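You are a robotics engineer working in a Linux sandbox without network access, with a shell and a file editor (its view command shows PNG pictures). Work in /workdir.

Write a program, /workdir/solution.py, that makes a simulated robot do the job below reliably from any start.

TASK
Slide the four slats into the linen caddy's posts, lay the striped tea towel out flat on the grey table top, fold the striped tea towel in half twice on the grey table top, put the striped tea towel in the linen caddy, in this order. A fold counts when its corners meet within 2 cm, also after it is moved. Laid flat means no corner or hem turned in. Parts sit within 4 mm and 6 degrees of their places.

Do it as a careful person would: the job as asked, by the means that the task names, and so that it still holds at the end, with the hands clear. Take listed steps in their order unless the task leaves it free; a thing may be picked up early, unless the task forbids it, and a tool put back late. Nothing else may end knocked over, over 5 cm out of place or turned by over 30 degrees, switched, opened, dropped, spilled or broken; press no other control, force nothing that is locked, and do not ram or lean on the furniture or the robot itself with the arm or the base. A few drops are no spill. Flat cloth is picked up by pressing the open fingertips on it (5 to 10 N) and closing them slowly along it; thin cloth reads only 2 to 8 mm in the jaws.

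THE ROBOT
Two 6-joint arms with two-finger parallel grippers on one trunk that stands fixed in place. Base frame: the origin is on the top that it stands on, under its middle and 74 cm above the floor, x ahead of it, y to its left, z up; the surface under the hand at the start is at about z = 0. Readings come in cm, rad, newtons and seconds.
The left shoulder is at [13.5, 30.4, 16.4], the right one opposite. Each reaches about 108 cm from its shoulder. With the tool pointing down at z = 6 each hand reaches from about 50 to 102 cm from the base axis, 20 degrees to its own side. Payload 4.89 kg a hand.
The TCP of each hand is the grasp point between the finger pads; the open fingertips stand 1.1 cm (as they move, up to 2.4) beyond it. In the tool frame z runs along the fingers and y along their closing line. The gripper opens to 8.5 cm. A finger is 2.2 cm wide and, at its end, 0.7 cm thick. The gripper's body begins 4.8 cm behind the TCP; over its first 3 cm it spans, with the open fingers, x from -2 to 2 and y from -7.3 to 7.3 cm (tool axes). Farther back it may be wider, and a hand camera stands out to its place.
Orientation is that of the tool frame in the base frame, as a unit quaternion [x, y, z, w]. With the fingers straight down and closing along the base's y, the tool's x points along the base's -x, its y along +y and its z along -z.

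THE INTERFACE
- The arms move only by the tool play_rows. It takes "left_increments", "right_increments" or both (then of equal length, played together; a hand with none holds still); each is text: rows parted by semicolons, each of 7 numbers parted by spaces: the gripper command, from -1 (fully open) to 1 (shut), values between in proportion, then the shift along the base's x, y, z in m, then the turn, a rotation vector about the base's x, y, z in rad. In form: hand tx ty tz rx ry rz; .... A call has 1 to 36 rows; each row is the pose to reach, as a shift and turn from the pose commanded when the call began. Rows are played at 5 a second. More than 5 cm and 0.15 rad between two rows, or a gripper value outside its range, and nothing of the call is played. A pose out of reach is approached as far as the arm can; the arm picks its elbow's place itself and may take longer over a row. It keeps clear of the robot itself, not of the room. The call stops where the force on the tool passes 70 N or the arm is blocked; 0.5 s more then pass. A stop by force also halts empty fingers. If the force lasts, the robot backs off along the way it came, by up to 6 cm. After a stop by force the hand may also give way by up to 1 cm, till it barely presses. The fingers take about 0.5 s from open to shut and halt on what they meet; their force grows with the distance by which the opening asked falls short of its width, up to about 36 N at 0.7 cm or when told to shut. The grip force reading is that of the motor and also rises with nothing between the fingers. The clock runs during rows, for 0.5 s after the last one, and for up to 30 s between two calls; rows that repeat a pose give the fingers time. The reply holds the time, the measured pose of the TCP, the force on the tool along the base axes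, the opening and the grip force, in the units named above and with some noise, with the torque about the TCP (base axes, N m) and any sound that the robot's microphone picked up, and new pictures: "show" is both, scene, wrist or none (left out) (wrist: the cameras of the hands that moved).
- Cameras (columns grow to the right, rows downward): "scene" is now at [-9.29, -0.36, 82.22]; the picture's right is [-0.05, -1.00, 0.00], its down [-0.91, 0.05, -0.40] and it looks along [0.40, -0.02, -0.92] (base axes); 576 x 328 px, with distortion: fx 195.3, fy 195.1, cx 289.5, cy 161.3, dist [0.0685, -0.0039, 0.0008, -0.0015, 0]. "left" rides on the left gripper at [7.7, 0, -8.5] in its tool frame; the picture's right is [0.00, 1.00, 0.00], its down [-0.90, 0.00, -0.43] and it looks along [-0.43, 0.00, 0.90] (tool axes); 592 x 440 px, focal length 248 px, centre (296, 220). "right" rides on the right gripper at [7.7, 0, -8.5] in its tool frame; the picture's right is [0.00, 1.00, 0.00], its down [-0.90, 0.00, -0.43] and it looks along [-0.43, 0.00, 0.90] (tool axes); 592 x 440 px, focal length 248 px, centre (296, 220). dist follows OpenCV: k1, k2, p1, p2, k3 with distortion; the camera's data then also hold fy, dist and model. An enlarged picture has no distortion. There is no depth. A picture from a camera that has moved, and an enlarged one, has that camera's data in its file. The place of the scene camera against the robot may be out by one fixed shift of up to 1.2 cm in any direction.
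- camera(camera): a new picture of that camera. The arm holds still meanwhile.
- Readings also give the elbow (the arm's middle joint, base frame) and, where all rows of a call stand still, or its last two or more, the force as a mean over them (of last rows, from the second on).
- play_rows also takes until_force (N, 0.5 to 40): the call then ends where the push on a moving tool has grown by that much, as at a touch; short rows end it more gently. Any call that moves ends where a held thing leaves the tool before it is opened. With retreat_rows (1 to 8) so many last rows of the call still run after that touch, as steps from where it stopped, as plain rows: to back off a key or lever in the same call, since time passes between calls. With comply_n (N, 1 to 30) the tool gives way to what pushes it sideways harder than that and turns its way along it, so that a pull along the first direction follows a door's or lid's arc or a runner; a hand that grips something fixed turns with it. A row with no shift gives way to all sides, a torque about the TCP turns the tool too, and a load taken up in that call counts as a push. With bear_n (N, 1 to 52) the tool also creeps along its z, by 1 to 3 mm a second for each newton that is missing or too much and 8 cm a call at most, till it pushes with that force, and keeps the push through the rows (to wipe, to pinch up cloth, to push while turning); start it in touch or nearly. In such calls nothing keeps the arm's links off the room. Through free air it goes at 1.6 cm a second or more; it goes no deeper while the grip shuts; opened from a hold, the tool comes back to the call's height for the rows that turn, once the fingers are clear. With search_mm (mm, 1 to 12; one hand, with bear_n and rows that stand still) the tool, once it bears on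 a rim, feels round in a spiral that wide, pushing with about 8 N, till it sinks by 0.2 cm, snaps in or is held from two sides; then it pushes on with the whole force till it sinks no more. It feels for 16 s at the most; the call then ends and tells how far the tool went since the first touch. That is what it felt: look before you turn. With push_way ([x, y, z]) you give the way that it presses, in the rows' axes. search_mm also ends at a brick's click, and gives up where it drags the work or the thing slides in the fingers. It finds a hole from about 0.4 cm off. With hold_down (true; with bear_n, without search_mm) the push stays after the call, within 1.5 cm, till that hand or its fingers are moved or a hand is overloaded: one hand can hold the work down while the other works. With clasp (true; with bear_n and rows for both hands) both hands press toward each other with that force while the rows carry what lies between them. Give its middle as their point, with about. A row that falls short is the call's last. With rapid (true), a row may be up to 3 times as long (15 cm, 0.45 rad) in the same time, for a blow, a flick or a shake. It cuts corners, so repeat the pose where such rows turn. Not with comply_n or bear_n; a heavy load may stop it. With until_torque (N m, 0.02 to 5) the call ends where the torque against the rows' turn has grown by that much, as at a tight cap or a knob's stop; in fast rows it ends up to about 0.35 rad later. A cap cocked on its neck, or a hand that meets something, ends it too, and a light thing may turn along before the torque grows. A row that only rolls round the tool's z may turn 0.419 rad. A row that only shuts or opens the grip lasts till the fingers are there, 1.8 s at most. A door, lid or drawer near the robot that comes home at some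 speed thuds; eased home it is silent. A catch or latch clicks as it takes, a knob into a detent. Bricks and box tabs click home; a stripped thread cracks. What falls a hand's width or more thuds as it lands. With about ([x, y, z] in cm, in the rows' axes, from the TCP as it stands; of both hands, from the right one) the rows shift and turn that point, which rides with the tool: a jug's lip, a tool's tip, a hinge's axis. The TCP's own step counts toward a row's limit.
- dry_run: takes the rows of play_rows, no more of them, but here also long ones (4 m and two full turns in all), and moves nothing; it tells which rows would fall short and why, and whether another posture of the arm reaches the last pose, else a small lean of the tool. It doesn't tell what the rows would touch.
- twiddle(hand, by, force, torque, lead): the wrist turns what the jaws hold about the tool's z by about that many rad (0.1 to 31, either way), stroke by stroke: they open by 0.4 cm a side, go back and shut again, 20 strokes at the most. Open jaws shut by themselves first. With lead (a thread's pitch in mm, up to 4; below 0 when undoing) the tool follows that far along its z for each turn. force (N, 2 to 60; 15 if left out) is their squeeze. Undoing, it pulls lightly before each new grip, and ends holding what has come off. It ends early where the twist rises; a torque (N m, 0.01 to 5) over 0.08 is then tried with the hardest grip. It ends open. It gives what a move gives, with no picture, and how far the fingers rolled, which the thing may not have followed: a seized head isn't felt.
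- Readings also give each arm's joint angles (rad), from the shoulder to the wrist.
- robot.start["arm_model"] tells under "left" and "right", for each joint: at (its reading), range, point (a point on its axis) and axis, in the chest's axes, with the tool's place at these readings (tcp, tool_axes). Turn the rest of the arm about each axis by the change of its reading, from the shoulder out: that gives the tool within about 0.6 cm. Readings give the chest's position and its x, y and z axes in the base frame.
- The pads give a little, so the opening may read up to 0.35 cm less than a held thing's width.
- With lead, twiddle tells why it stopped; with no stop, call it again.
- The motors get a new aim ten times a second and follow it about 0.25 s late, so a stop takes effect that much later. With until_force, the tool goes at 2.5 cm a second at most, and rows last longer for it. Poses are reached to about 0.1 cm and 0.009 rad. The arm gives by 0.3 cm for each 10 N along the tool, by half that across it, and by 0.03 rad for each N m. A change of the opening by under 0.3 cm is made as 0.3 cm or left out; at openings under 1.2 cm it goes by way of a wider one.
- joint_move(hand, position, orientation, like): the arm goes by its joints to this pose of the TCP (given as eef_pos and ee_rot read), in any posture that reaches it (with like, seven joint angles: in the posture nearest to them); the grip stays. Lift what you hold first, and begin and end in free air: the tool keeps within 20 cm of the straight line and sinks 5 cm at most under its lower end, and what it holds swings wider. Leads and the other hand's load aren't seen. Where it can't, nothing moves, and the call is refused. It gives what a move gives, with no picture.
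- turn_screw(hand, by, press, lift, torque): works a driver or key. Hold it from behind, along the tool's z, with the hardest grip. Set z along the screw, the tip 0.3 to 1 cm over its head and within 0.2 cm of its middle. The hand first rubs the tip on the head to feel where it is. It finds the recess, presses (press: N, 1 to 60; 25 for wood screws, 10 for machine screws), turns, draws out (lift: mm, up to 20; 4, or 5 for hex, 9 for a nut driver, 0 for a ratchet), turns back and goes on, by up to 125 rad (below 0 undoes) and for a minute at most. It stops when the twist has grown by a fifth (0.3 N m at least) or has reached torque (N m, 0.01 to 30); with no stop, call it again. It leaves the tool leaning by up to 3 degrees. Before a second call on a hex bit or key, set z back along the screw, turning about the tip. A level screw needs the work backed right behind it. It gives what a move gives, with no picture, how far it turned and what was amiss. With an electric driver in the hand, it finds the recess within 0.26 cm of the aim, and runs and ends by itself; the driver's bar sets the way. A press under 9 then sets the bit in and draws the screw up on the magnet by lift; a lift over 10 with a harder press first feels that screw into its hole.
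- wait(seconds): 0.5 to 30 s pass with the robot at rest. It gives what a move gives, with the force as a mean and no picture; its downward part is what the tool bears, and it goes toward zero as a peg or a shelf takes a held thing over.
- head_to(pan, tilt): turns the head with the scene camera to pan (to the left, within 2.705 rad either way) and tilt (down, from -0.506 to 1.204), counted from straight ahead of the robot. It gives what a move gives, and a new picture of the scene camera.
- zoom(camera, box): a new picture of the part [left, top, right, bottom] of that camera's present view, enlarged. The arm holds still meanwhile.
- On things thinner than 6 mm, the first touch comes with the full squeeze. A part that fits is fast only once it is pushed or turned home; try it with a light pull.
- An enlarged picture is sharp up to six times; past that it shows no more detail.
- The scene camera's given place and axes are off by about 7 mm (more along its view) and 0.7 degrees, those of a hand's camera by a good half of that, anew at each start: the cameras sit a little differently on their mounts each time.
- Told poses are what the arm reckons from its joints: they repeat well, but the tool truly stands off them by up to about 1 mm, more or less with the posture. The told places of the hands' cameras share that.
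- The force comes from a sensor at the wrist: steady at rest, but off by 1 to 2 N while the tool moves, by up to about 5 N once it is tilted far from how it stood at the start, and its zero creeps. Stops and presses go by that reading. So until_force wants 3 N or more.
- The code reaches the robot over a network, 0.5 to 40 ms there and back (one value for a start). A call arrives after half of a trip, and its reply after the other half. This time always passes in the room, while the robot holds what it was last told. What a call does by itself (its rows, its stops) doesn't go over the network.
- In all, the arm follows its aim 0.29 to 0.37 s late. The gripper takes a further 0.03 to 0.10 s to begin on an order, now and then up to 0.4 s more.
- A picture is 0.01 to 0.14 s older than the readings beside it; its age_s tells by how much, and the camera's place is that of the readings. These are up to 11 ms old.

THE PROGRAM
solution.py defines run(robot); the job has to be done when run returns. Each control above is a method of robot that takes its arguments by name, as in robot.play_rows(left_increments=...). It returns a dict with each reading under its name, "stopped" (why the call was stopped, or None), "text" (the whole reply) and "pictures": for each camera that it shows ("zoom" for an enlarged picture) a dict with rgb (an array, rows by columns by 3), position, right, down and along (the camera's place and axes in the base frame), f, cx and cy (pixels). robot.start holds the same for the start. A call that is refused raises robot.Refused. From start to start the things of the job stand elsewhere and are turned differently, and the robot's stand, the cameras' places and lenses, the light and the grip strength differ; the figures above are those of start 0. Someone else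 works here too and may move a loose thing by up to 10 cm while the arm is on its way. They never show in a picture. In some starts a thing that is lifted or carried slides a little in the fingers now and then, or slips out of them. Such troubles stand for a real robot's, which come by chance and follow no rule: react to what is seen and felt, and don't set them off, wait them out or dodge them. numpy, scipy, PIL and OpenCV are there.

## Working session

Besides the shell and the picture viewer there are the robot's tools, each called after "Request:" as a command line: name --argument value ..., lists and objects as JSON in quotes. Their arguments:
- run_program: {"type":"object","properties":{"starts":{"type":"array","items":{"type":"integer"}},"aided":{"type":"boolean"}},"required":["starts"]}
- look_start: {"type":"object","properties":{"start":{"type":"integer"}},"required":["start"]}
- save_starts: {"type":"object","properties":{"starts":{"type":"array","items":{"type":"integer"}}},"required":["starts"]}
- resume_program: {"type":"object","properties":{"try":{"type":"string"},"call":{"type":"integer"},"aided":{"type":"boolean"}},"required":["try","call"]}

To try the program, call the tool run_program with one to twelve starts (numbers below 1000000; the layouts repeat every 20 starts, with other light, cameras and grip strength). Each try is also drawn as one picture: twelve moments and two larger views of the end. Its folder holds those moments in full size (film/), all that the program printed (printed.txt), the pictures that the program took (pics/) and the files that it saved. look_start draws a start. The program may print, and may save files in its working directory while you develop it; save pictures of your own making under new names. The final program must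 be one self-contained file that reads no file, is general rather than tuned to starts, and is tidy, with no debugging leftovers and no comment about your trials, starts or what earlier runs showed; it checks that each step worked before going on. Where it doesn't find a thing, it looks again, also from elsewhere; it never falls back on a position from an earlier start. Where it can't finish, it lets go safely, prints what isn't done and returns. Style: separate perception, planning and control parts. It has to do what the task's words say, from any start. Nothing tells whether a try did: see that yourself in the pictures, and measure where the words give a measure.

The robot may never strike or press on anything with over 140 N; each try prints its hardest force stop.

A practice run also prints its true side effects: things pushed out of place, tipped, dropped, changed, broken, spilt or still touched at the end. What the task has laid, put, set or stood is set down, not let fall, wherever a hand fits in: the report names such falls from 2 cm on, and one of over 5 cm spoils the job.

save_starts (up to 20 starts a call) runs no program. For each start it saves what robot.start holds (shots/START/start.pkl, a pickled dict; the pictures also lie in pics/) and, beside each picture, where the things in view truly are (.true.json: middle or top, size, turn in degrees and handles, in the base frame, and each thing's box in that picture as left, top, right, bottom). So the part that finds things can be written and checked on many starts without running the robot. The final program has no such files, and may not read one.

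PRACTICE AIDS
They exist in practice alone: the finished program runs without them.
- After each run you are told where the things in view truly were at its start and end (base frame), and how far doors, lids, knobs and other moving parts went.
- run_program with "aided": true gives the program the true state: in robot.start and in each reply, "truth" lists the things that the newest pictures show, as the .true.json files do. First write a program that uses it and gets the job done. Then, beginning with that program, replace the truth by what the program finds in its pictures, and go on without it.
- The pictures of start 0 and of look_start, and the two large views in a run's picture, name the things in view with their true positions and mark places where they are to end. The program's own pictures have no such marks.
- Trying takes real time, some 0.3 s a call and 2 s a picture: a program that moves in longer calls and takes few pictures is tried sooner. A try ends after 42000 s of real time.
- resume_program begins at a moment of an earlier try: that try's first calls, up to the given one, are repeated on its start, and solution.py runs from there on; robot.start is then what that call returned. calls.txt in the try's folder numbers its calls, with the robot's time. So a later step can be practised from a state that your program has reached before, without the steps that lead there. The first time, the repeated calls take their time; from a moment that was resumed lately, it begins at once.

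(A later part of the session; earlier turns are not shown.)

Request:
run_program --starts '[190,191,192,193,194,195,196,197,198,199,200,201]' --aided true

```text
start 190: the program crashed; ended at 1 s after 1 calls; force stops 0; side effects: none; picture: runs/074_start190/film.png
truly, at the start (base frame, cm): linen caddy middle [45.5, 7.5, 3.2], turned 90.0 degrees; long green slat middle [42.0, 23.6, 3.3], turned 176.0 degrees; short green slat middle [42.3, 27.0, 3.3], turned 176.0 degrees; short green slat middle [42.5, 30.4, 3.3], turned 176.0 degrees; long green slat middle [42.8, 33.8, 3.3], turned 176.0 degrees; striped tea towel middle [44.3, -27.4, 2.1], its own corners [[32.4, -29.8, 0.1], [35.9, -20.3, 0.1], [41.0, -20.1, 0.1], [53.1, -34.0, 0.1]], 21% lying open; grey table top top [27.0, -11.0, 0.0], turned 90.0 degrees; linen caddy top [45.5, 7.5, 0.8], turned 90.0 degrees; slat rack middle [42.4, 28.7, 1.1], turned 86.0 degrees
truly, at the end (base frame, cm): linen caddy middle [45.5, 7.5, 3.2], turned 90.0 degrees; long green slat middle [42.0, 23.6, 3.3], turned 176.0 degrees; short green slat middle [42.3, 27.0, 3.3], turned 176.0 degrees; short green slat middle [42.5, 30.4, 3.3], turned 176.0 degrees; long green slat middle [42.8, 33.8, 3.3], turned 176.0 degrees; striped tea towel middle [44.3, -27.4, 2.1], its own corners [[32.4, -29.8, 0.1], [35.9, -20.3, 0.1], [41.0, -20.1, 0.1], [53.1, -34.0, 0.1]], 21% lying open; grey table top top [27.0, -11.0, 0.0], turned 90.0 degrees; linen caddy top [45.5, 7.5, 0.8], turned 90.0 degrees; slat rack middle [42.4, 28.7, 1.1], turned 86.0 degrees
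Traceback (most recent call last):
  File "solution.py", line 2143, in run
    try: go(robot)
         ~~^^^^^^^
  File "solution.py", line 2193, in go
    keep_trying(watch.get_bearings, watch.stand_back, 3, "the caddy can't be located")
    ~~~~~~~~~~~^^^^^^^^^^^^^^^^^^^^^^^^^^^^^^^^^^^^^^^^^^^^^^^^^^^^^^^^^^^^^^^^^^^^^^^
  File "solution.py", line 1207, in keep_trying
    outcome = step()
  File "solution.py", line 1359, in get_bearings
    self.arms.grip(HANDS, SLAT_OPENING)
    ~~~~~~~~~~~~~~^^^^^^^^^^^^^^^^^^^^^
  File "solution.py", line 1301, in grip
    self.follow({hand: [self.aims[hand]] for hand in hands}, {hand: [width] for hand in hands})
    ~~~~~~~~~~~^^^^^^^^^^^^^^^^^^^^^^^^^^^^^^^^^^^^^^^^^^^^^^^^^^^^^^^^^^^^^^^^^^^^^^^^^^^^^^^^
  File "solution.py", line 1255, in follow
    self.reading = self.robot.play_rows(**texts, **options)
                   ~~~~~~~~~~~~~~~~~~~~^^^^^^^^^^^^^^^^^^^^
  File "solution.py", line 2078, in call
    log('#%d t=%.1f %s' % (s.n, r['clock'], who), *['| %s %s y%.1f F%s T%s op%s' % (h[0], r[h + '_eef_pos'], np.degrees(wrap(Pose(0, Rotation.from_quat(r[h + '_ee_rot'])).yaw + np.pi)), r[h + '_wrist_force'], r[h + '_wrist_torque'], r[h + '_opening']) for h in hs], ('STOP ' + r['stopped'][:90]) if r['stopped'] else '')
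    ~~~^^^^^^^^^^^^^^^^^^^^^^^^^^^^^^^^^^^^^^^^^^^^^^^^^^^^^^^^^^^^^^^^^^^^^^^^^^^^^^^^^^^^^^^^^^^^^^^^^^^^^^^^^^^^^^^^^^^^^^^^^^^^^^^^^^^^^^^^^^^^^^^^^^^^^^^^^^^^^^^^^^^^^^^^^^^^^^^^^^^^^^^^^^^^^^^^^^^^^^^^^^^^^^^^^^^^^^^^^^^^^^^^^^^^^^^^^^^^^^^^^^^^^^^^^^^^^^^^^^^^^^^^^^^^^^^^^^^^^^^^^^^^^^^^^^^^^^^^^^^^^^^^^^^^^^^^^
  File "solution.py", line 2063, in log
    def log(*a): print(*a, file=_LOG)
                 ~~~~~^^^^^^^^^^^^^^^
TypeError: print() got an unexpected keyword argument 'file'

start 191: the program crashed; ended at 1 s after 1 calls; force stops 0; side effects: none; picture: runs/074_start191/film.png
truly, at the start (base frame, cm): linen caddy middle [45.5, 7.5, 3.2], turned 90.0 degrees; long green slat middle [42.7, 23.5, 3.3], turned -174.0 degrees; short green slat middle [42.3, 26.9, 3.3], turned -174.0 degrees; short green slat middle [41.9, 30.3, 3.3], turned -174.0 degrees; long green slat middle [41.6, 33.7, 3.3], turned -174.0 degrees; striped tea towel middle [44.3, -27.4, 2.1], its own corners [[32.4, -29.8, 0.1], [35.9, -20.3, 0.1], [41.0, -20.1, 0.1], [53.1, -34.0, 0.1]], 21% lying open; grey table top top [27.0, -11.0, 0.0], turned 90.0 degrees; linen caddy top [45.5, 7.5, 0.8], turned 90.0 degrees; slat rack middle [42.1, 28.6, 1.1], turned 96.0 degrees
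truly, at the end (base frame, cm): linen caddy middle [45.5, 7.5, 3.2], turned 90.0 degrees; long green slat middle [42.7, 23.5, 3.3], turned -174.0 degrees; short green slat middle [42.3, 26.9, 3.3], turned -174.0 degrees; short green slat middle [41.9, 30.3, 3.3], turned -174.0 degrees; long green slat middle [41.6, 33.7, 3.3], turned -174.0 degrees; striped tea towel middle [44.3, -27.4, 2.1], its own corners [[32.4, -29.8, 0.1], [35.9, -20.3, 0.1], [41.0, -20.1, 0.1], [53.1, -34.0, 0.1]], 21% lying open; grey table top top [27.0, -11.0, 0.0], turned 90.0 degrees; linen caddy top [45.5, 7.5, 0.8], turned 90.0 degrees; slat rack middle [42.1, 28.6, 1.1], turned 96.0 degrees
Traceback (most recent call last):
  File "solution.py", line 2143, in run
    try: go(robot)
         ~~^^^^^^^
  File "solution.py", line 2193, in go
    keep_trying(watch.get_bearings, watch.stand_back, 3, "the caddy can't be located")
    ~~~~~~~~~~~^^^^^^^^^^^^^^^^^^^^^^^^^^^^^^^^^^^^^^^^^^^^^^^^^^^^^^^^^^^^^^^^^^^^^^^
  File "solution.py", line 1207, in keep_trying
    outcome = step()
  File "solution.py", line 1359, in get_bearings
    self.arms.grip(HANDS, SLAT_OPENING)
    ~~~~~~~~~~~~~~^^^^^^^^^^^^^^^^^^^^^
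  File "solution.py", line 1301, in grip
    self.follow({hand: [self.aims[hand]] for hand in hands}, {hand: [width] for hand in hands})
    ~~~~~~~~~~~^^^^^^^^^^^^^^^^^^^^^^^^^^^^^^^^^^^^^^^^^^^^^^^^^^^^^^^^^^^^^^^^^^^^^^^^^^^^^^^^
  File "solution.py", line 1255, in follow
    self.reading = self.robot.play_rows(**texts, **options)
                   ~~~~~~~~~~~~~~~~~~~~^^^^^^^^^^^^^^^^^^^^
  File "solution.py", line 2078, in call
    log('#%d t=%.1f %s' % (s.n, r['clock'], who), *['| %s %s y%.1f F%s T%s op%s' % (h[0], r[h + '_eef_pos'], np.degrees(wrap(Pose(0, Rotation.from_quat(r[h + '_ee_rot'])).yaw + np.pi)), r[h + '_wrist_force'], r[h + '_wrist_torque'], r[h + '_opening']) for h in hs], ('STOP ' + r['stopped'][:90]) if r['stopped'] else '')
    ~~~^^^^^^^^^^^^^^^^^^^^^^^^^^^^^^^^^^^^^^^^^^^^^^^^^^^^^^^^^^^^^^^^^^^^^^^^^^^^^^^^^^^^^^^^^^^^^^^^^^^^^^^^^^^^^^^^^^^^^^^^^^^^^^^^^^^^^^^^^^^^^^^^^^^^^^^^^^^^^^^^^^^^^^^^^^^^^^^^^^^^^^^^^^^^^^^^^^^^^^^^^^^^^^^^^^^^^^^^^^^^^^^^^^^^^^^^^^^^^^^^^^^^^^^^^^^^^^^^^^^^^^^^^^^^^^^^^^^^^^^^^^^^^^^^^^^^^^^^^^^^^^^^^^^^^^^^^
  File "solution.py", line 2063, in log
    def log(*a): print(*a, file=_LOG)
                 ~~~~~^^^^^^^^^^^^^^^
TypeError: print() got an unexpected keyword argument 'file'

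start 192: the program crashed; ended at 1 s after 1 calls; force stops 0; side effects: none; picture: runs/074_start192/film.png
truly, at the start (base frame, cm): linen caddy middle [50.5, 7.5, 3.2], turned 90.0 degrees; long green slat middle [52.8, 23.3, 3.3], turned 177.0 degrees; short green slat middle [52.9, 26.7, 3.3], turned 177.0 degrees; short green slat middle [53.1, 30.1, 3.3], turned 177.0 degrees; long green slat middle [53.3, 33.5, 3.3], turned 177.0 degrees; striped tea towel middle [49.3, -27.4, 2.1], its own corners [[37.4, -29.8, 0.1], [40.9, -20.3, 0.1], [46.0, -20.1, 0.1], [58.1, -34.0, 0.1]], 21% lying open; grey table top top [32.0, -11.0, 0.0], turned 90.0 degrees; linen caddy top [50.5, 7.5, 0.8], turned 90.0 degrees; slat rack middle [53.0, 28.4, 1.1], turned 87.0 degrees
truly, at the end (base frame, cm): linen caddy middle [50.5, 7.5, 3.2], turned 90.0 degrees; long green slat middle [52.8, 23.3, 3.3], turned 177.0 degrees; short green slat middle [52.9, 26.7, 3.3], turned 177.0 degrees; short green slat middle [53.1, 30.1, 3.3], turned 177.0 degrees; long green slat middle [53.3, 33.5, 3.3], turned 177.0 degrees; striped tea towel middle [49.3, -27.4, 2.1], its own corners [[37.4, -29.8, 0.1], [40.9, -20.3, 0.1], [46.0, -20.1, 0.1], [58.1, -34.0, 0.1]], 21% lying open; grey table top top [32.0, -11.0, 0.0], turned 90.0 degrees; linen caddy top [50.5, 7.5, 0.8], turned 90.0 degrees; slat rack middle [53.0, 28.4, 1.1], turned 87.0 degrees
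Traceback (most recent call last):
  File "solution.py", line 2143, in run
    try: go(robot)
         ~~^^^^^^^
  File "solution.py", line 2193, in go
    keep_trying(watch.get_bearings, watch.stand_back, 3, "the caddy can't be located")
    ~~~~~~~~~~~^^^^^^^^^^^^^^^^^^^^^^^^^^^^^^^^^^^^^^^^^^^^^^^^^^^^^^^^^^^^^^^^^^^^^^^
  File "solution.py", line 1207, in keep_trying
    outcome = step()
  File "solution.py", line 1359, in get_bearings
    self.arms.grip(HANDS, SLAT_OPENING)
    ~~~~~~~~~~~~~~^^^^^^^^^^^^^^^^^^^^^
  File "solution.py", line 1301, in grip
    self.follow({hand: [self.aims[hand]] for hand in hands}, {hand: [width] for hand in hands})
    ~~~~~~~~~~~^^^^^^^^^^^^^^^^^^^^^^^^^^^^^^^^^^^^^^^^^^^^^^^^^^^^^^^^^^^^^^^^^^^^^^^^^^^^^^^^
  File "solution.py", line 1255, in follow
    self.reading = self.robot.play_rows(**texts, **options)
                   ~~~~~~~~~~~~~~~~~~~~^^^^^^^^^^^^^^^^^^^^
  File "solution.py", line 2078, in call
    log('#%d t=%.1f %s' % (s.n, r['clock'], who), *['| %s %s y%.1f F%s T%s op%s' % (h[0], r[h + '_eef_pos'], np.degrees(wrap(Pose(0, Rotation.from_quat(r[h + '_ee_rot'])).yaw + np.pi)), r[h + '_wrist_force'], r[h + '_wrist_torque'], r[h + '_opening']) for h in hs], ('STOP ' + r['stopped'][:90]) if r['stopped'] else '')
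    ~~~^^^^^^^^^^^^^^^^^^^^^^^^^^^^^^^^^^^^^^^^^^^^^^^^^^^^^^^^^^^^^^^^^^^^^^^^^^^^^^^^^^^^^^^^^^^^^^^^^^^^^^^^^^^^^^^^^^^^^^^^^^^^^^^^^^^^^^^^^^^^^^^^^^^^^^^^^^^^^^^^^^^^^^^^^^^^^^^^^^^^^^^^^^^^^^^^^^^^^^^^^^^^^^^^^^^^^^^^^^^^^^^^^^^^^^^^^^^^^^^^^^^^^^^^^^^^^^^^^^^^^^^^^^^^^^^^^^^^^^^^^^^^^^^^^^^^^^^^^^^^^^^^^^^^^^^^^
  File "solution.py", line 2063, in log
    def log(*a): print(*a, file=_LOG)
                 ~~~~~^^^^^^^^^^^^^^^
TypeError: print() got an unexpected keyword argument 'file'

start 193: the program crashed; ended at 1 s after 1 calls; force stops 0; side effects: none; picture: runs/074_start193/film.png
truly, at the start (base frame, cm): linen caddy middle [49.4, 6.6, 3.2], turned 89.0 degrees; long green slat middle [48.6, 23.6, 3.3], turned 171.0 degrees; short green slat middle [49.1, 27.0, 3.3], turned 171.0 degrees; short green slat middle [49.6, 30.4, 3.3], turned 171.0 degrees; long green slat middle [50.1, 33.7, 3.3], turned 171.0 degrees; striped tea towel middle [44.3, -27.4, 2.1], its own corners [[32.4, -29.8, 0.1], [35.9, -20.3, 0.1], [41.0, -20.1, 0.1], [53.1, -34.0, 0.1]], 21% lying open; grey table top top [27.0, -11.0, 0.0], turned 90.0 degrees; linen caddy top [49.4, 6.6, 0.8], turned 89.0 degrees; slat rack middle [49.4, 28.7, 1.1], turned 81.0 degrees
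truly, at the end (base frame, cm): linen caddy middle [49.4, 6.6, 3.2], turned 89.0 degrees; long green slat middle [48.6, 23.6, 3.3], turned 171.0 degrees; short green slat middle [49.1, 27.0, 3.3], turned 171.0 degrees; short green slat middle [49.6, 30.4, 3.3], turned 171.0 degrees; long green slat middle [50.1, 33.7, 3.3], turned 171.0 degrees; striped tea towel middle [44.3, -27.4, 2.1], its own corners [[32.4, -29.8, 0.1], [35.9, -20.3, 0.1], [41.0, -20.1, 0.1], [53.1, -34.0, 0.1]], 21% lying open; grey table top top [27.0, -11.0, 0.0], turned 90.0 degrees; linen caddy top [49.4, 6.6, 0.8], turned 89.0 degrees; slat rack middle [49.4, 28.7, 1.1], turned 81.0 degrees
Traceback (most recent call last):
  File "solution.py", line 2143, in run
    try: go(robot)
         ~~^^^^^^^
  File "solution.py", line 2193, in go
    keep_trying(watch.get_bearings, watch.stand_back, 3, "the caddy can't be located")
    ~~~~~~~~~~~^^^^^^^^^^^^^^^^^^^^^^^^^^^^^^^^^^^^^^^^^^^^^^^^^^^^^^^^^^^^^^^^^^^^^^^
  File "solution.py", line 1207, in keep_trying
    outcome = step()
  File "solution.py", line 1359, in get_bearings
    self.arms.grip(HANDS, SLAT_OPENING)
    ~~~~~~~~~~~~~~^^^^^^^^^^^^^^^^^^^^^
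  File "solution.py", line 1301, in grip
    self.follow({hand: [self.aims[hand]] for hand in hands}, {hand: [width] for hand in hands})
    ~~~~~~~~~~~^^^^^^^^^^^^^^^^^^^^^^^^^^^^^^^^^^^^^^^^^^^^^^^^^^^^^^^^^^^^^^^^^^^^^^^^^^^^^^^^
  File "solution.py", line 1255, in follow
    self.reading = self.robot.play_rows(**texts, **options)
                   ~~~~~~~~~~~~~~~~~~~~^^^^^^^^^^^^^^^^^^^^
  File "solution.py", line 2078, in call
    log('#%d t=%.1f %s' % (s.n, r['clock'], who), *['| %s %s y%.1f F%s T%s op%s' % (h[0], r[h + '_eef_pos'], np.degrees(wrap(Pose(0, Rotation.from_quat(r[h + '_ee_rot'])).yaw + np.pi)), r[h + '_wrist_force'], r[h + '_wrist_torque'], r[h + '_opening']) for h in hs], ('STOP ' + r['stopped'][:90]) if r['stopped'] else '')
    ~~~^^^^^^^^^^^^^^^^^^^^^^^^^^^^^^^^^^^^^^^^^^^^^^^^^^^^^^^^^^^^^^^^^^^^^^^^^^^^^^^^^^^^^^^^^^^^^^^^^^^^^^^^^^^^^^^^^^^^^^^^^^^^^^^^^^^^^^^^^^^^^^^^^^^^^^^^^^^^^^^^^^^^^^^^^^^^^^^^^^^^^^^^^^^^^^^^^^^^^^^^^^^^^^^^^^^^^^^^^^^^^^^^^^^^^^^^^^^^^^^^^^^^^^^^^^^^^^^^^^^^^^^^^^^^^^^^^^^^^^^^^^^^^^^^^^^^^^^^^^^^^^^^^^^^^^^^^
  File "solution.py", line 2063, in log
    def log(*a): print(*a, file=_LOG)
                 ~~~~~^^^^^^^^^^^^^^^
TypeError: print() got an unexpected keyword argument 'file'

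start 194: the program crashed; ended at 1 s after 1 calls; force stops 0; side effects: none; picture: runs/074_start194/film.png
truly, at the start (base frame, cm): linen caddy middle [50.5, 7.5, 3.2], turned 90.0 degrees; long green slat middle [52.5, 23.1, 3.3], turned 176.0 degrees; short green slat middle [52.8, 26.5, 3.3], turned 176.0 degrees; short green slat middle [53.0, 29.8, 3.3], turned 176.0 degrees; long green slat middle [53.3, 33.2, 3.3], turned 176.0 degrees; striped tea towel middle [49.3, -27.4, 2.1], its own corners [[37.4, -29.8, 0.1], [40.9, -20.3, 0.1], [46.0, -20.1, 0.1], [58.1, -34.0, 0.1]], 21% lying open; grey table top top [32.0, -11.0, 0.0], turned 90.0 degrees; linen caddy top [50.5, 7.5, 0.8], turned 90.0 degrees; slat rack middle [52.9, 28.1, 1.1], turned 86.0 degrees
truly, at the end (base frame, cm): linen caddy middle [50.5, 7.5, 3.2], turned 90.0 degrees; long green slat middle [52.5, 23.1, 3.3], turned 176.0 degrees; short green slat middle [52.8, 26.5, 3.3], turned 176.0 degrees; short green slat middle [53.0, 29.8, 3.3], turned 176.0 degrees; long green slat middle [53.3, 33.2, 3.3], turned 176.0 degrees; striped tea towel middle [49.3, -27.4, 2.1], its own corners [[37.4, -29.8, 0.1], [40.9, -20.3, 0.1], [46.0, -20.1, 0.1], [58.1, -34.0, 0.1]], 21% lying open; grey table top top [32.0, -11.0, 0.0], turned 90.0 degrees; linen caddy top [50.5, 7.5, 0.8], turned 90.0 degrees; slat rack middle [52.9, 28.1, 1.1], turned 86.0 degrees
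Traceback (most recent call last):
  File "solution.py", line 2143, in run
    try: go(robot)
         ~~^^^^^^^
  File "solution.py", line 2193, in go
    keep_trying(watch.get_bearings, watch.stand_back, 3, "the caddy can't be located")
    ~~~~~~~~~~~^^^^^^^^^^^^^^^^^^^^^^^^^^^^^^^^^^^^^^^^^^^^^^^^^^^^^^^^^^^^^^^^^^^^^^^
  File "solution.py", line 1207, in keep_trying
    outcome = step()
  File "solution.py", line 1359, in get_bearings
    self.arms.grip(HANDS, SLAT_OPENING)
    ~~~~~~~~~~~~~~^^^^^^^^^^^^^^^^^^^^^
  File "solution.py", line 1301, in grip
    self.follow({hand: [self.aims[hand]] for hand in hands}, {hand: [width] for hand in hands})
    ~~~~~~~~~~~^^^^^^^^^^^^^^^^^^^^^^^^^^^^^^^^^^^^^^^^^^^^^^^^^^^^^^^^^^^^^^^^^^^^^^^^^^^^^^^^
  File "solution.py", line 1255, in follow
    self.reading = self.robot.play_rows(**texts, **options)
                   ~~~~~~~~~~~~~~~~~~~~^^^^^^^^^^^^^^^^^^^^
  File "solution.py", line 2078, in call
    log('#%d t=%.1f %s' % (s.n, r['clock'], who), *['| %s %s y%.1f F%s T%s op%s' % (h[0], r[h + '_eef_pos'], np.degrees(wrap(Pose(0, Rotation.from_quat(r[h + '_ee_rot'])).yaw + np.pi)), r[h + '_wrist_force'], r[h + '_wrist_torque'], r[h + '_opening']) for h in hs], ('STOP ' + r['stopped'][:90]) if r['stopped'] else '')
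    ~~~^^^^^^^^^^^^^^^^^^^^^^^^^^^^^^^^^^^^^^^^^^^^^^^^^^^^^^^^^^^^^^^^^^^^^^^^^^^^^^^^^^^^^^^^^^^^^^^^^^^^^^^^^^^^^^^^^^^^^^^^^^^^^^^^^^^^^^^^^^^^^^^^^^^^^^^^^^^^^^^^^^^^^^^^^^^^^^^^^^^^^^^^^^^^^^^^^^^^^^^^^^^^^^^^^^^^^^^^^^^^^^^^^^^^^^^^^^^^^^^^^^^^^^^^^^^^^^^^^^^^^^^^^^^^^^^^^^^^^^^^^^^^^^^^^^^^^^^^^^^^^^^^^^^^^^^^^
  File "solution.py", line 2063, in log
    def log(*a): print(*a, file=_LOG)
                 ~~~~~^^^^^^^^^^^^^^^
TypeError: print() got an unexpected keyword argument 'file'

start 195: the program crashed; ended at 1 s after 1 calls; force stops 0; side effects: none; picture: runs/074_start195/film.png
truly, at the start (base frame, cm): linen caddy middle [45.5, 7.5, 3.2], turned 90.0 degrees; long green slat middle [43.8, 22.6, 3.3], turned -179.0 degrees; short green slat middle [43.7, 26.0, 3.3], turned -179.0 degrees; short green slat middle [43.6, 29.4, 3.3], turned -179.0 degrees; long green slat middle [43.6, 32.8, 3.3], turned -179.0 degrees; striped tea towel middle [44.3, -27.4, 2.1], its own corners [[32.4, -29.8, 0.1], [35.9, -20.3, 0.1], [41.0, -20.1, 0.1], [53.1, -34.0, 0.1]], 21% lying open; grey table top top [27.0, -11.0, 0.0], turned 90.0 degrees; linen caddy top [45.5, 7.5, 0.8], turned 90.0 degrees; slat rack middle [43.7, 27.7, 1.1], turned 91.0 degrees
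truly, at the end (base frame, cm): linen caddy middle [45.5, 7.5, 3.2], turned 90.0 degrees; long green slat middle [43.8, 22.6, 3.3], turned -179.0 degrees; short green slat middle [43.7, 26.0, 3.3], turned -179.0 degrees; short green slat middle [43.6, 29.4, 3.3], turned -179.0 degrees; long green slat middle [43.6, 32.8, 3.3], turned -179.0 degrees; striped tea towel middle [44.3, -27.4, 2.1], its own corners [[32.4, -29.8, 0.1], [35.9, -20.3, 0.1], [41.0, -20.1, 0.1], [53.1, -34.0, 0.1]], 21% lying open; grey table top top [27.0, -11.0, 0.0], turned 90.0 degrees; linen caddy top [45.5, 7.5, 0.8], turned 90.0 degrees; slat rack middle [43.7, 27.7, 1.1], turned 91.0 degrees
Traceback (most recent call last):
  File "solution.py", line 2143, in run
    try: go(robot)
         ~~^^^^^^^
  File "solution.py", line 2193, in go
    keep_trying(watch.get_bearings, watch.stand_back, 3, "the caddy can't be located")
    ~~~~~~~~~~~^^^^^^^^^^^^^^^^^^^^^^^^^^^^^^^^^^^^^^^^^^^^^^^^^^^^^^^^^^^^^^^^^^^^^^^
  File "solution.py", line 1207, in keep_trying
    outcome = step()
  File "solution.py", line 1359, in get_bearings
    self.arms.grip(HANDS, SLAT_OPENING)
    ~~~~~~~~~~~~~~^^^^^^^^^^^^^^^^^^^^^
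  File "solution.py", line 1301, in grip
    self.follow({hand: [self.aims[hand]] for hand in hands}, {hand: [width] for hand in hands})
    ~~~~~~~~~~~^^^^^^^^^^^^^^^^^^^^^^^^^^^^^^^^^^^^^^^^^^^^^^^^^^^^^^^^^^^^^^^^^^^^^^^^^^^^^^^^
  File "solution.py", line 1255, in follow
    self.reading = self.robot.play_rows(**texts, **options)
                   ~~~~~~~~~~~~~~~~~~~~^^^^^^^^^^^^^^^^^^^^
  File "solution.py", line 2078, in call
    log('#%d t=%.1f %s' % (s.n, r['clock'], who), *['| %s %s y%.1f F%s T%s op%s' % (h[0], r[h + '_eef_pos'], np.degrees(wrap(Pose(0, Rotation.from_quat(r[h + '_ee_rot'])).yaw + np.pi)), r[h + '_wrist_force'], r[h + '_wrist_torque'], r[h + '_opening']) for h in hs], ('STOP ' + r['stopped'][:90]) if r['stopped'] else '')
    ~~~^^^^^^^^^^^^^^^^^^^^^^^^^^^^^^^^^^^^^^^^^^^^^^^^^^^^^^^^^^^^^^^^^^^^^^^^^^^^^^^^^^^^^^^^^^^^^^^^^^^^^^^^^^^^^^^^^^^^^^^^^^^^^^^^^^^^^^^^^^^^^^^^^^^^^^^^^^^^^^^^^^^^^^^^^^^^^^^^^^^^^^^^^^^^^^^^^^^^^^^^^^^^^^^^^^^^^^^^^^^^^^^^^^^^^^^^^^^^^^^^^^^^^^^^^^^^^^^^^^^^^^^^^^^^^^^^^^^^^^^^^^^^^^^^^^^^^^^^^^^^^^^^^^^^^^^^^
  File "solution.py", line 2063, in log
    def log(*a): print(*a, file=_LOG)
                 ~~~~~^^^^^^^^^^^^^^^
TypeError: print() got an unexpected keyword argument 'file'

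start 196: the program crashed; ended at 1 s after 1 calls; force stops 0; side effects: none; picture: runs/074_start196/film.png
truly, at the start (base frame, cm): linen caddy middle [45.5, 7.5, 3.2], turned 90.0 degrees; long green slat middle [46.4, 24.2, 3.3], turned 180.0 degrees; short green slat middle [46.4, 27.6, 3.3], turned 180.0 degrees; short green slat middle [46.4, 31.0, 3.3], turned 180.0 degrees; long green slat middle [46.5, 34.4, 3.3], turned 180.0 degrees; striped tea towel middle [44.3, -27.4, 2.1], its own corners [[32.4, -29.8, 0.1], [35.9, -20.3, 0.1], [41.0, -20.1, 0.1], [53.1, -34.0, 0.1]], 21% lying open; grey table top top [27.0, -11.0, 0.0], turned 90.0 degrees; linen caddy top [45.5, 7.5, 0.8], turned 90.0 degrees; slat rack middle [46.4, 29.3, 1.1], turned 90.0 degrees
truly, at the end (base frame, cm): linen caddy middle [45.5, 7.5, 3.2], turned 90.0 degrees; long green slat middle [46.4, 24.2, 3.3], turned 180.0 degrees; short green slat middle [46.4, 27.6, 3.3], turned 180.0 degrees; short green slat middle [46.4, 31.0, 3.3], turned 180.0 degrees; long green slat middle [46.5, 34.4, 3.3], turned 180.0 degrees; striped tea towel middle [44.3, -27.4, 2.1], its own corners [[32.4, -29.8, 0.1], [35.9, -20.3, 0.1], [41.0, -20.1, 0.1], [53.1, -34.0, 0.1]], 21% lying open; grey table top top [27.0, -11.0, 0.0], turned 90.0 degrees; linen caddy top [45.5, 7.5, 0.8], turned 90.0 degrees; slat rack middle [46.4, 29.3, 1.1], turned 90.0 degrees
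Traceback (most recent call last):
  File "solution.py", line 2143, in run
    try: go(robot)
         ~~^^^^^^^
  File "solution.py", line 2193, in go
    keep_trying(watch.get_bearings, watch.stand_back, 3, "the caddy can't be located")
    ~~~~~~~~~~~^^^^^^^^^^^^^^^^^^^^^^^^^^^^^^^^^^^^^^^^^^^^^^^^^^^^^^^^^^^^^^^^^^^^^^^
  File "solution.py", line 1207, in keep_trying
    outcome = step()
  File "solution.py", line 1359, in get_bearings
    self.arms.grip(HANDS, SLAT_OPENING)
    ~~~~~~~~~~~~~~^^^^^^^^^^^^^^^^^^^^^
  File "solution.py", line 1301, in grip
    self.follow({hand: [self.aims[hand]] for hand in hands}, {hand: [width] for hand in hands})
    ~~~~~~~~~~~^^^^^^^^^^^^^^^^^^^^^^^^^^^^^^^^^^^^^^^^^^^^^^^^^^^^^^^^^^^^^^^^^^^^^^^^^^^^^^^^
  File "solution.py", line 1255, in follow
    self.reading = self.robot.play_rows(**texts, **options)
                   ~~~~~~~~~~~~~~~~~~~~^^^^^^^^^^^^^^^^^^^^
  File "solution.py", line 2078, in call
    log('#%d t=%.1f %s' % (s.n, r['clock'], who), *['| %s %s y%.1f F%s T%s op%s' % (h[0], r[h + '_eef_pos'], np.degrees(wrap(Pose(0, Rotation.from_quat(r[h + '_ee_rot'])).yaw + np.pi)), r[h + '_wrist_force'], r[h + '_wrist_torque'], r[h + '_opening']) for h in hs], ('STOP ' + r['stopped'][:90]) if r['stopped'] else '')
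    ~~~^^^^^^^^^^^^^^^^^^^^^^^^^^^^^^^^^^^^^^^^^^^^^^^^^^^^^^^^^^^^^^^^^^^^^^^^^^^^^^^^^^^^^^^^^^^^^^^^^^^^^^^^^^^^^^^^^^^^^^^^^^^^^^^^^^^^^^^^^^^^^^^^^^^^^^^^^^^^^^^^^^^^^^^^^^^^^^^^^^^^^^^^^^^^^^^^^^^^^^^^^^^^^^^^^^^^^^^^^^^^^^^^^^^^^^^^^^^^^^^^^^^^^^^^^^^^^^^^^^^^^^^^^^^^^^^^^^^^^^^^^^^^^^^^^^^^^^^^^^^^^^^^^^^^^^^^^
  File "solution.py", line 2063, in log
    def log(*a): print(*a, file=_LOG)
                 ~~~~~^^^^^^^^^^^^^^^
TypeError: print() got an unexpected keyword argument 'file'

start 197: the program crashed; ended at 1 s after 1 calls; force stops 0; side effects: none; picture: runs/074_start197/film.png
truly, at the start (base frame, cm): linen caddy middle [45.5, 7.5, 3.2], turned 90.0 degrees; long green slat middle [43.5, 23.1, 3.3], turned 179.0 degrees; short green slat middle [43.6, 26.5, 3.3], turned 179.0 degrees; short green slat middle [43.6, 29.9, 3.3], turned 179.0 degrees; long green slat middle [43.7, 33.3, 3.3], turned 179.0 degrees; striped tea towel middle [44.3, -27.4, 2.1], its own corners [[32.4, -29.8, 0.1], [35.9, -20.3, 0.1], [41.0, -20.1, 0.1], [53.1, -34.0, 0.1]], 21% lying open; grey table top top [27.0, -11.0, 0.0], turned 90.0 degrees; linen caddy top [45.5, 7.5, 0.8], turned 90.0 degrees; slat rack middle [43.6, 28.2, 1.1], turned 89.0 degrees
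truly, at the end (base frame, cm): linen caddy middle [45.5, 7.5, 3.2], turned 90.0 degrees; long green slat middle [43.5, 23.1, 3.3], turned 179.0 degrees; short green slat middle [43.6, 26.5, 3.3], turned 179.0 degrees; short green slat middle [43.6, 29.9, 3.3], turned 179.0 degrees; long green slat middle [43.7, 33.3, 3.3], turned 179.0 degrees; striped tea towel middle [44.3, -27.4, 2.1], its own corners [[32.4, -29.8, 0.1], [35.9, -20.3, 0.1], [41.0, -20.1, 0.1], [53.1, -34.0, 0.1]], 21% lying open; grey table top top [27.0, -11.0, 0.0], turned 90.0 degrees; linen caddy top [45.5, 7.5, 0.8], turned 90.0 degrees; slat rack middle [43.6, 28.2, 1.1], turned 89.0 degrees
Traceback (most recent call last):
  File "solution.py", line 2143, in run
    try: go(robot)
         ~~^^^^^^^
  File "solution.py", line 2193, in go
    keep_trying(watch.get_bearings, watch.stand_back, 3, "the caddy can't be located")
    ~~~~~~~~~~~^^^^^^^^^^^^^^^^^^^^^^^^^^^^^^^^^^^^^^^^^^^^^^^^^^^^^^^^^^^^^^^^^^^^^^^
  File "solution.py", line 1207, in keep_trying
    outcome = step()
  File "solution.py", line 1359, in get_bearings
    self.arms.grip(HANDS, SLAT_OPENING)
    ~~~~~~~~~~~~~~^^^^^^^^^^^^^^^^^^^^^
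  File "solution.py", line 1301, in grip
    self.follow({hand: [self.aims[hand]] for hand in hands}, {hand: [width] for hand in hands})
    ~~~~~~~~~~~^^^^^^^^^^^^^^^^^^^^^^^^^^^^^^^^^^^^^^^^^^^^^^^^^^^^^^^^^^^^^^^^^^^^^^^^^^^^^^^^
  File "solution.py", line 1255, in follow
    self.reading = self.robot.play_rows(**texts, **options)
                   ~~~~~~~~~~~~~~~~~~~~^^^^^^^^^^^^^^^^^^^^
  File "solution.py", line 2078, in call
    log('#%d t=%.1f %s' % (s.n, r['clock'], who), *['| %s %s y%.1f F%s T%s op%s' % (h[0], r[h + '_eef_pos'], np.degrees(wrap(Pose(0, Rotation.from_quat(r[h + '_ee_rot'])).yaw + np.pi)), r[h + '_wrist_force'], r[h + '_wrist_torque'], r[h + '_opening']) for h in hs], ('STOP ' + r['stopped'][:90]) if r['stopped'] else '')
    ~~~^^^^^^^^^^^^^^^^^^^^^^^^^^^^^^^^^^^^^^^^^^^^^^^^^^^^^^^^^^^^^^^^^^^^^^^^^^^^^^^^^^^^^^^^^^^^^^^^^^^^^^^^^^^^^^^^^^^^^^^^^^^^^^^^^^^^^^^^^^^^^^^^^^^^^^^^^^^^^^^^^^^^^^^^^^^^^^^^^^^^^^^^^^^^^^^^^^^^^^^^^^^^^^^^^^^^^^^^^^^^^^^^^^^^^^^^^^^^^^^^^^^^^^^^^^^^^^^^^^^^^^^^^^^^^^^^^^^^^^^^^^^^^^^^^^^^^^^^^^^^^^^^^^^^^^^^^
  File "solution.py", line 2063, in log
    def log(*a): print(*a, file=_LOG)
                 ~~~~~^^^^^^^^^^^^^^^
TypeError: print() got an unexpected keyword argument 'file'

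start 198: the program crashed; ended at 1 s after 1 calls; force stops 0; side effects: none; picture: runs/074_start198/film.png
truly, at the start (base frame, cm): linen caddy middle [45.5, 7.5, 3.2], turned 90.0 degrees; long green slat middle [45.8, 23.0, 3.3], turned -177.0 degrees; short green slat middle [45.6, 26.4, 3.3], turned -177.0 degrees; short green slat middle [45.5, 29.8, 3.3], turned -177.0 degrees; long green slat middle [45.3, 33.2, 3.3], turned -177.0 degrees; striped tea towel middle [44.3, -27.4, 2.1], its own corners [[32.4, -29.8, 0.1], [35.9, -20.3, 0.1], [41.0, -20.1, 0.1], [53.1, -34.0, 0.1]], 21% lying open; grey table top top [27.0, -11.0, 0.0], turned 90.0 degrees; linen caddy top [45.5, 7.5, 0.8], turned 90.0 degrees; slat rack middle [45.6, 28.1, 1.1], turned 93.0 degrees
truly, at the end (base frame, cm): linen caddy middle [45.5, 7.5, 3.2], turned 90.0 degrees; long green slat middle [45.8, 23.0, 3.3], turned -177.0 degrees; short green slat middle [45.6, 26.4, 3.3], turned -177.0 degrees; short green slat middle [45.5, 29.8, 3.3], turned -177.0 degrees; long green slat middle [45.3, 33.2, 3.3], turned -177.0 degrees; striped tea towel middle [44.3, -27.4, 2.1], its own corners [[32.4, -29.8, 0.1], [35.9, -20.3, 0.1], [41.0, -20.1, 0.1], [53.1, -34.0, 0.1]], 21% lying open; grey table top top [27.0, -11.0, 0.0], turned 90.0 degrees; linen caddy top [45.5, 7.5, 0.8], turned 90.0 degrees; slat rack middle [45.6, 28.1, 1.1], turned 93.0 degrees
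Traceback (most recent call last):
  File "solution.py", line 2143, in run
    try: go(robot)
         ~~^^^^^^^
  File "solution.py", line 2193, in go
    keep_trying(watch.get_bearings, watch.stand_back, 3, "the caddy can't be located")
    ~~~~~~~~~~~^^^^^^^^^^^^^^^^^^^^^^^^^^^^^^^^^^^^^^^^^^^^^^^^^^^^^^^^^^^^^^^^^^^^^^^
  File "solution.py", line 1207, in keep_trying
    outcome = step()
  File "solution.py", line 1359, in get_bearings
    self.arms.grip(HANDS, SLAT_OPENING)
    ~~~~~~~~~~~~~~^^^^^^^^^^^^^^^^^^^^^
  File "solution.py", line 1301, in grip
    self.follow({hand: [self.aims[hand]] for hand in hands}, {hand: [width] for hand in hands})
    ~~~~~~~~~~~^^^^^^^^^^^^^^^^^^^^^^^^^^^^^^^^^^^^^^^^^^^^^^^^^^^^^^^^^^^^^^^^^^^^^^^^^^^^^^^^
  File "solution.py", line 1255, in follow
    self.reading = self.robot.play_rows(**texts, **options)
                   ~~~~~~~~~~~~~~~~~~~~^^^^^^^^^^^^^^^^^^^^
  File "solution.py", line 2078, in call
    log('#%d t=%.1f %s' % (s.n, r['clock'], who), *['| %s %s y%.1f F%s T%s op%s' % (h[0], r[h + '_eef_pos'], np.degrees(wrap(Pose(0, Rotation.from_quat(r[h + '_ee_rot'])).yaw + np.pi)), r[h + '_wrist_force'], r[h + '_wrist_torque'], r[h + '_opening']) for h in hs], ('STOP ' + r['stopped'][:90]) if r['stopped'] else '')
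    ~~~^^^^^^^^^^^^^^^^^^^^^^^^^^^^^^^^^^^^^^^^^^^^^^^^^^^^^^^^^^^^^^^^^^^^^^^^^^^^^^^^^^^^^^^^^^^^^^^^^^^^^^^^^^^^^^^^^^^^^^^^^^^^^^^^^^^^^^^^^^^^^^^^^^^^^^^^^^^^^^^^^^^^^^^^^^^^^^^^^^^^^^^^^^^^^^^^^^^^^^^^^^^^^^^^^^^^^^^^^^^^^^^^^^^^^^^^^^^^^^^^^^^^^^^^^^^^^^^^^^^^^^^^^^^^^^^^^^^^^^^^^^^^^^^^^^^^^^^^^^^^^^^^^^^^^^^^^
  File "solution.py", line 2063, in log
    def log(*a): print(*a, file=_LOG)
                 ~~~~~^^^^^^^^^^^^^^^
TypeError: print() got an unexpected keyword argument 'file'

start 199: the program crashed; ended at 1 s after 1 calls; force stops 0; side effects: none; picture: runs/074_start199/film.png
truly, at the start (base frame, cm): linen caddy middle [49.2, 6.7, 3.2], turned 93.0 degrees; long green slat middle [49.6, 23.0, 3.3], turned 179.0 degrees; short green slat middle [49.6, 26.4, 3.3], turned 179.0 degrees; short green slat middle [49.6, 29.8, 3.3], turned 179.0 degrees; long green slat middle [49.7, 33.2, 3.3], turned 179.0 degrees; striped tea towel middle [44.3, -27.4, 2.1], its own corners [[32.4, -29.8, 0.1], [35.9, -20.3, 0.1], [41.0, -20.1, 0.1], [53.1, -34.0, 0.1]], 21% lying open; grey table top top [27.0, -11.0, 0.0], turned 90.0 degrees; linen caddy top [49.2, 6.7, 0.8], turned 93.0 degrees; slat rack middle [49.6, 28.1, 1.1], turned 89.0 degrees
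truly, at the end (base frame, cm): linen caddy middle [49.2, 6.7, 3.2], turned 93.0 degrees; long green slat middle [49.6, 23.0, 3.3], turned 179.0 degrees; short green slat middle [49.6, 26.4, 3.3], turned 179.0 degrees; short green slat middle [49.6, 29.8, 3.3], turned 179.0 degrees; long green slat middle [49.7, 33.2, 3.3], turned 179.0 degrees; striped tea towel middle [44.3, -27.4, 2.1], its own corners [[32.4, -29.8, 0.1], [35.9, -20.3, 0.1], [41.0, -20.1, 0.1], [53.1, -34.0, 0.1]], 21% lying open; grey table top top [27.0, -11.0, 0.0], turned 90.0 degrees; linen caddy top [49.2, 6.7, 0.8], turned 93.0 degrees; slat rack middle [49.6, 28.1, 1.1], turned 89.0 degrees
Traceback (most recent call last):
  File "solution.py", line 2143, in run
    try: go(robot)
         ~~^^^^^^^
  File "solution.py", line 2193, in go
    keep_trying(watch.get_bearings, watch.stand_back, 3, "the caddy can't be located")
    ~~~~~~~~~~~^^^^^^^^^^^^^^^^^^^^^^^^^^^^^^^^^^^^^^^^^^^^^^^^^^^^^^^^^^^^^^^^^^^^^^^
  File "solution.py", line 1207, in keep_trying
    outcome = step()
  File "solution.py", line 1359, in get_bearings
    self.arms.grip(HANDS, SLAT_OPENING)
    ~~~~~~~~~~~~~~^^^^^^^^^^^^^^^^^^^^^
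  File "solution.py", line 1301, in grip
    self.follow({hand: [self.aims[hand]] for hand in hands}, {hand: [width] for hand in hands})
    ~~~~~~~~~~~^^^^^^^^^^^^^^^^^^^^^^^^^^^^^^^^^^^^^^^^^^^^^^^^^^^^^^^^^^^^^^^^^^^^^^^^^^^^^^^^
  File "solution.py", line 1255, in follow
    self.reading = self.robot.play_rows(**texts, **options)
                   ~~~~~~~~~~~~~~~~~~~~^^^^^^^^^^^^^^^^^^^^
  File "solution.py", line 2078, in call
    log('#%d t=%.1f %s' % (s.n, r['clock'], who), *['| %s %s y%.1f F%s T%s op%s' % (h[0], r[h + '_eef_pos'], np.degrees(wrap(Pose(0, Rotation.from_quat(r[h + '_ee_rot'])).yaw + np.pi)), r[h + '_wrist_force'], r[h + '_wrist_torque'], r[h + '_opening']) for h in hs], ('STOP ' + r['stopped'][:90]) if r['stopped'] else '')
    ~~~^^^^^^^^^^^^^^^^^^^^^^^^^^^^^^^^^^^^^^^^^^^^^^^^^^^^^^^^^^^^^^^^^^^^^^^^^^^^^^^^^^^^^^^^^^^^^^^^^^^^^^^^^^^^^^^^^^^^^^^^^^^^^^^^^^^^^^^^^^^^^^^^^^^^^^^^^^^^^^^^^^^^^^^^^^^^^^^^^^^^^^^^^^^^^^^^^^^^^^^^^^^^^^^^^^^^^^^^^^^^^^^^^^^^^^^^^^^^^^^^^^^^^^^^^^^^^^^^^^^^^^^^^^^^^^^^^^^^^^^^^^^^^^^^^^^^^^^^^^^^^^^^^^^^^^^^^
  File "solution.py", line 2063, in log
    def log(*a): print(*a, file=_LOG)
                 ~~~~~^^^^^^^^^^^^^^^
TypeError: print() got an unexpected keyword argument 'file'

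start 200: the program crashed; ended at 1 s after 1 calls; force stops 0; side effects: none; picture: runs/074_start200/film.png
truly, at the start (base frame, cm): linen caddy middle [49.2, 16.6, 3.2], turned 97.0 degrees; long green slat middle [45.5, 32.9, 3.3], turned 180.0 degrees; short green slat middle [45.5, 36.3, 3.3], turned 180.0 degrees; short green slat middle [45.5, 39.7, 3.3], turned 180.0 degrees; long green slat middle [45.5, 43.1, 3.3], turned 180.0 degrees; striped tea towel middle [44.3, -17.4, 2.1], its own corners [[32.4, -19.8, 0.1], [35.9, -10.3, 0.1], [41.0, -10.1, 0.1], [53.1, -24.0, 0.1]], 21% lying open; grey table top top [27.0, -1.0, 0.0], turned 90.0 degrees; linen caddy top [49.2, 16.6, 0.8], turned 97.0 degrees; slat rack middle [45.5, 38.0, 1.1], turned 90.0 degrees
truly, at the end (base frame, cm): linen caddy middle [49.2, 16.6, 3.2], turned 97.0 degrees; long green slat middle [45.5, 32.9, 3.3], turned 180.0 degrees; short green slat middle [45.5, 36.3, 3.3], turned 180.0 degrees; short green slat middle [45.5, 39.7, 3.3], turned 180.0 degrees; long green slat middle [45.5, 43.1, 3.3], turned 180.0 degrees; striped tea towel middle [44.3, -17.4, 2.1], its own corners [[32.4, -19.8, 0.1], [35.9, -10.3, 0.1], [41.0, -10.1, 0.1], [53.1, -24.0, 0.1]], 21% lying open; grey table top top [27.0, -1.0, 0.0], turned 90.0 degrees; linen caddy top [49.2, 16.6, 0.8], turned 97.0 degrees; slat rack middle [45.5, 38.0, 1.1], turned 90.0 degrees
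Traceback (most recent call last):
  File "solution.py", line 2143, in run
    try: go(robot)
         ~~^^^^^^^
  File "solution.py", line 2193, in go
    keep_trying(watch.get_bearings, watch.stand_back, 3, "the caddy can't be located")
    ~~~~~~~~~~~^^^^^^^^^^^^^^^^^^^^^^^^^^^^^^^^^^^^^^^^^^^^^^^^^^^^^^^^^^^^^^^^^^^^^^^
  File "solution.py", line 1207, in keep_trying
    outcome = step()
  File "solution.py", line 1359, in get_bearings
    self.arms.grip(HANDS, SLAT_OPENING)
    ~~~~~~~~~~~~~~^^^^^^^^^^^^^^^^^^^^^
  File "solution.py", line 1301, in grip
    self.follow({hand: [self.aims[hand]] for hand in hands}, {hand: [width] for hand in hands})
    ~~~~~~~~~~~^^^^^^^^^^^^^^^^^^^^^^^^^^^^^^^^^^^^^^^^^^^^^^^^^^^^^^^^^^^^^^^^^^^^^^^^^^^^^^^^
  File "solution.py", line 1255, in follow
    self.reading = self.robot.play_rows(**texts, **options)
                   ~~~~~~~~~~~~~~~~~~~~^^^^^^^^^^^^^^^^^^^^
  File "solution.py", line 2078, in call
    log('#%d t=%.1f %s' % (s.n, r['clock'], who), *['| %s %s y%.1f F%s T%s op%s' % (h[0], r[h + '_eef_pos'], np.degrees(wrap(Pose(0, Rotation.from_quat(r[h + '_ee_rot'])).yaw + np.pi)), r[h + '_wrist_force'], r[h + '_wrist_torque'], r[h + '_opening']) for h in hs], ('STOP ' + r['stopped'][:90]) if r['stopped'] else '')
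    ~~~^^^^^^^^^^^^^^^^^^^^^^^^^^^^^^^^^^^^^^^^^^^^^^^^^^^^^^^^^^^^^^^^^^^^^^^^^^^^^^^^^^^^^^^^^^^^^^^^^^^^^^^^^^^^^^^^^^^^^^^^^^^^^^^^^^^^^^^^^^^^^^^^^^^^^^^^^^^^^^^^^^^^^^^^^^^^^^^^^^^^^^^^^^^^^^^^^^^^^^^^^^^^^^^^^^^^^^^^^^^^^^^^^^^^^^^^^^^^^^^^^^^^^^^^^^^^^^^^^^^^^^^^^^^^^^^^^^^^^^^^^^^^^^^^^^^^^^^^^^^^^^^^^^^^^^^^^
  File "solution.py", line 2063, in log
    def log(*a): print(*a, file=_LOG)
                 ~~~~~^^^^^^^^^^^^^^^
TypeError: print() got an unexpected keyword argument 'file'

start 201: the program crashed; ended at 1 s after 1 calls; force stops 0; side effects: none; picture: runs/074_start201/film.png
truly, at the start (base frame, cm): linen caddy middle [46.4, 8.1, 3.2], turned 91.0 degrees; long green slat middle [46.7, 23.8, 3.3], turned -177.0 degrees; short green slat middle [46.6, 27.2, 3.3], turned -177.0 degrees; short green slat middle [46.4, 30.5, 3.3], turned -177.0 degrees; long green slat middle [46.2, 33.9, 3.3], turned -177.0 degrees; striped tea towel middle [44.3, -27.4, 2.1], its own corners [[32.4, -29.8, 0.1], [35.9, -20.3, 0.1], [41.0, -20.1, 0.1], [53.1, -34.0, 0.1]], 21% lying open; grey table top top [27.0, -11.0, 0.0], turned 90.0 degrees; linen caddy top [46.4, 8.1, 0.8], turned 91.0 degrees; slat rack middle [46.5, 28.9, 1.1], turned 93.0 degrees
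truly, at the end (base frame, cm): linen caddy middle [46.4, 8.1, 3.2], turned 91.0 degrees; long green slat middle [46.7, 23.8, 3.3], turned -177.0 degrees; short green slat middle [46.6, 27.2, 3.3], turned -177.0 degrees; short green slat middle [46.4, 30.5, 3.3], turned -177.0 degrees; long green slat middle [46.2, 33.9, 3.3], turned -177.0 degrees; striped tea towel middle [44.3, -27.4, 2.1], its own corners [[32.4, -29.8, 0.1], [35.9, -20.3, 0.1], [41.0, -20.1, 0.1], [53.1, -34.0, 0.1]], 21% lying open; grey table top top [27.0, -11.0, 0.0], turned 90.0 degrees; linen caddy top [46.4, 8.1, 0.8], turned 91.0 degrees; slat rack middle [46.5, 28.9, 1.1], turned 93.0 degrees
Traceback (most recent call last):
  File "solution.py", line 2143, in run
    try: go(robot)
         ~~^^^^^^^
  File "solution.py", line 2193, in go
    keep_trying(watch.get_bearings, watch.stand_back, 3, "the caddy can't be located")
    ~~~~~~~~~~~^^^^^^^^^^^^^^^^^^^^^^^^^^^^^^^^^^^^^^^^^^^^^^^^^^^^^^^^^^^^^^^^^^^^^^^
  File "solution.py", line 1207, in keep_trying
    outcome = step()
  File "solution.py", line 1359, in get_bearings
    self.arms.grip(HANDS, SLAT_OPENING)
    ~~~~~~~~~~~~~~^^^^^^^^^^^^^^^^^^^^^
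  File "solution.py", line 1301, in grip
    self.follow({hand: [self.aims[hand]] for hand in hands}, {hand: [width] for hand in hands})
    ~~~~~~~~~~~^^^^^^^^^^^^^^^^^^^^^^^^^^^^^^^^^^^^^^^^^^^^^^^^^^^^^^^^^^^^^^^^^^^^^^^^^^^^^^^^
  File "solution.py", line 1255, in follow
    self.reading = self.robot.play_rows(**texts, **options)
                   ~~~~~~~~~~~~~~~~~~~~^^^^^^^^^^^^^^^^^^^^
  File "solution.py", line 2078, in call
    log('#%d t=%.1f %s' % (s.n, r['clock'], who), *['| %s %s y%.1f F%s T%s op%s' % (h[0], r[h + '_eef_pos'], np.degrees(wrap(Pose(0, Rotation.from_quat(r[h + '_ee_rot'])).yaw + np.pi)), r[h + '_wrist_force'], r[h + '_wrist_torque'], r[h + '_opening']) for h in hs], ('STOP ' + r['stopped'][:90]) if r['stopped'] else '')
    ~~~^^^^^^^^^^^^^^^^^^^^^^^^^^^^^^^^^^^^^^^^^^^^^^^^^^^^^^^^^^^^^^^^^^^^^^^^^^^^^^^^^^^^^^^^^^^^^^^^^^^^^^^^^^^^^^^^^^^^^^^^^^^^^^^^^^^^^^^^^^^^^^^^^^^^^^^^^^^^^^^^^^^^^^^^^^^^^^^^^^^^^^^^^^^^^^^^^^^^^^^^^^^^^^^^^^^^^^^^^^^^^^^^^^^^^^^^^^^^^^^^^^^^^^^^^^^^^^^^^^^^^^^^^^^^^^^^^^^^^^^^^^^^^^^^^^^^^^^^^^^^^^^^^^^^^^^^^
  File "solution.py", line 2063, in log
    def log(*a): print(*a, file=_LOG)
                 ~~~~~^^^^^^^^^^^^^^^
TypeError: print() got an unexpected keyword argument 'file'
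```

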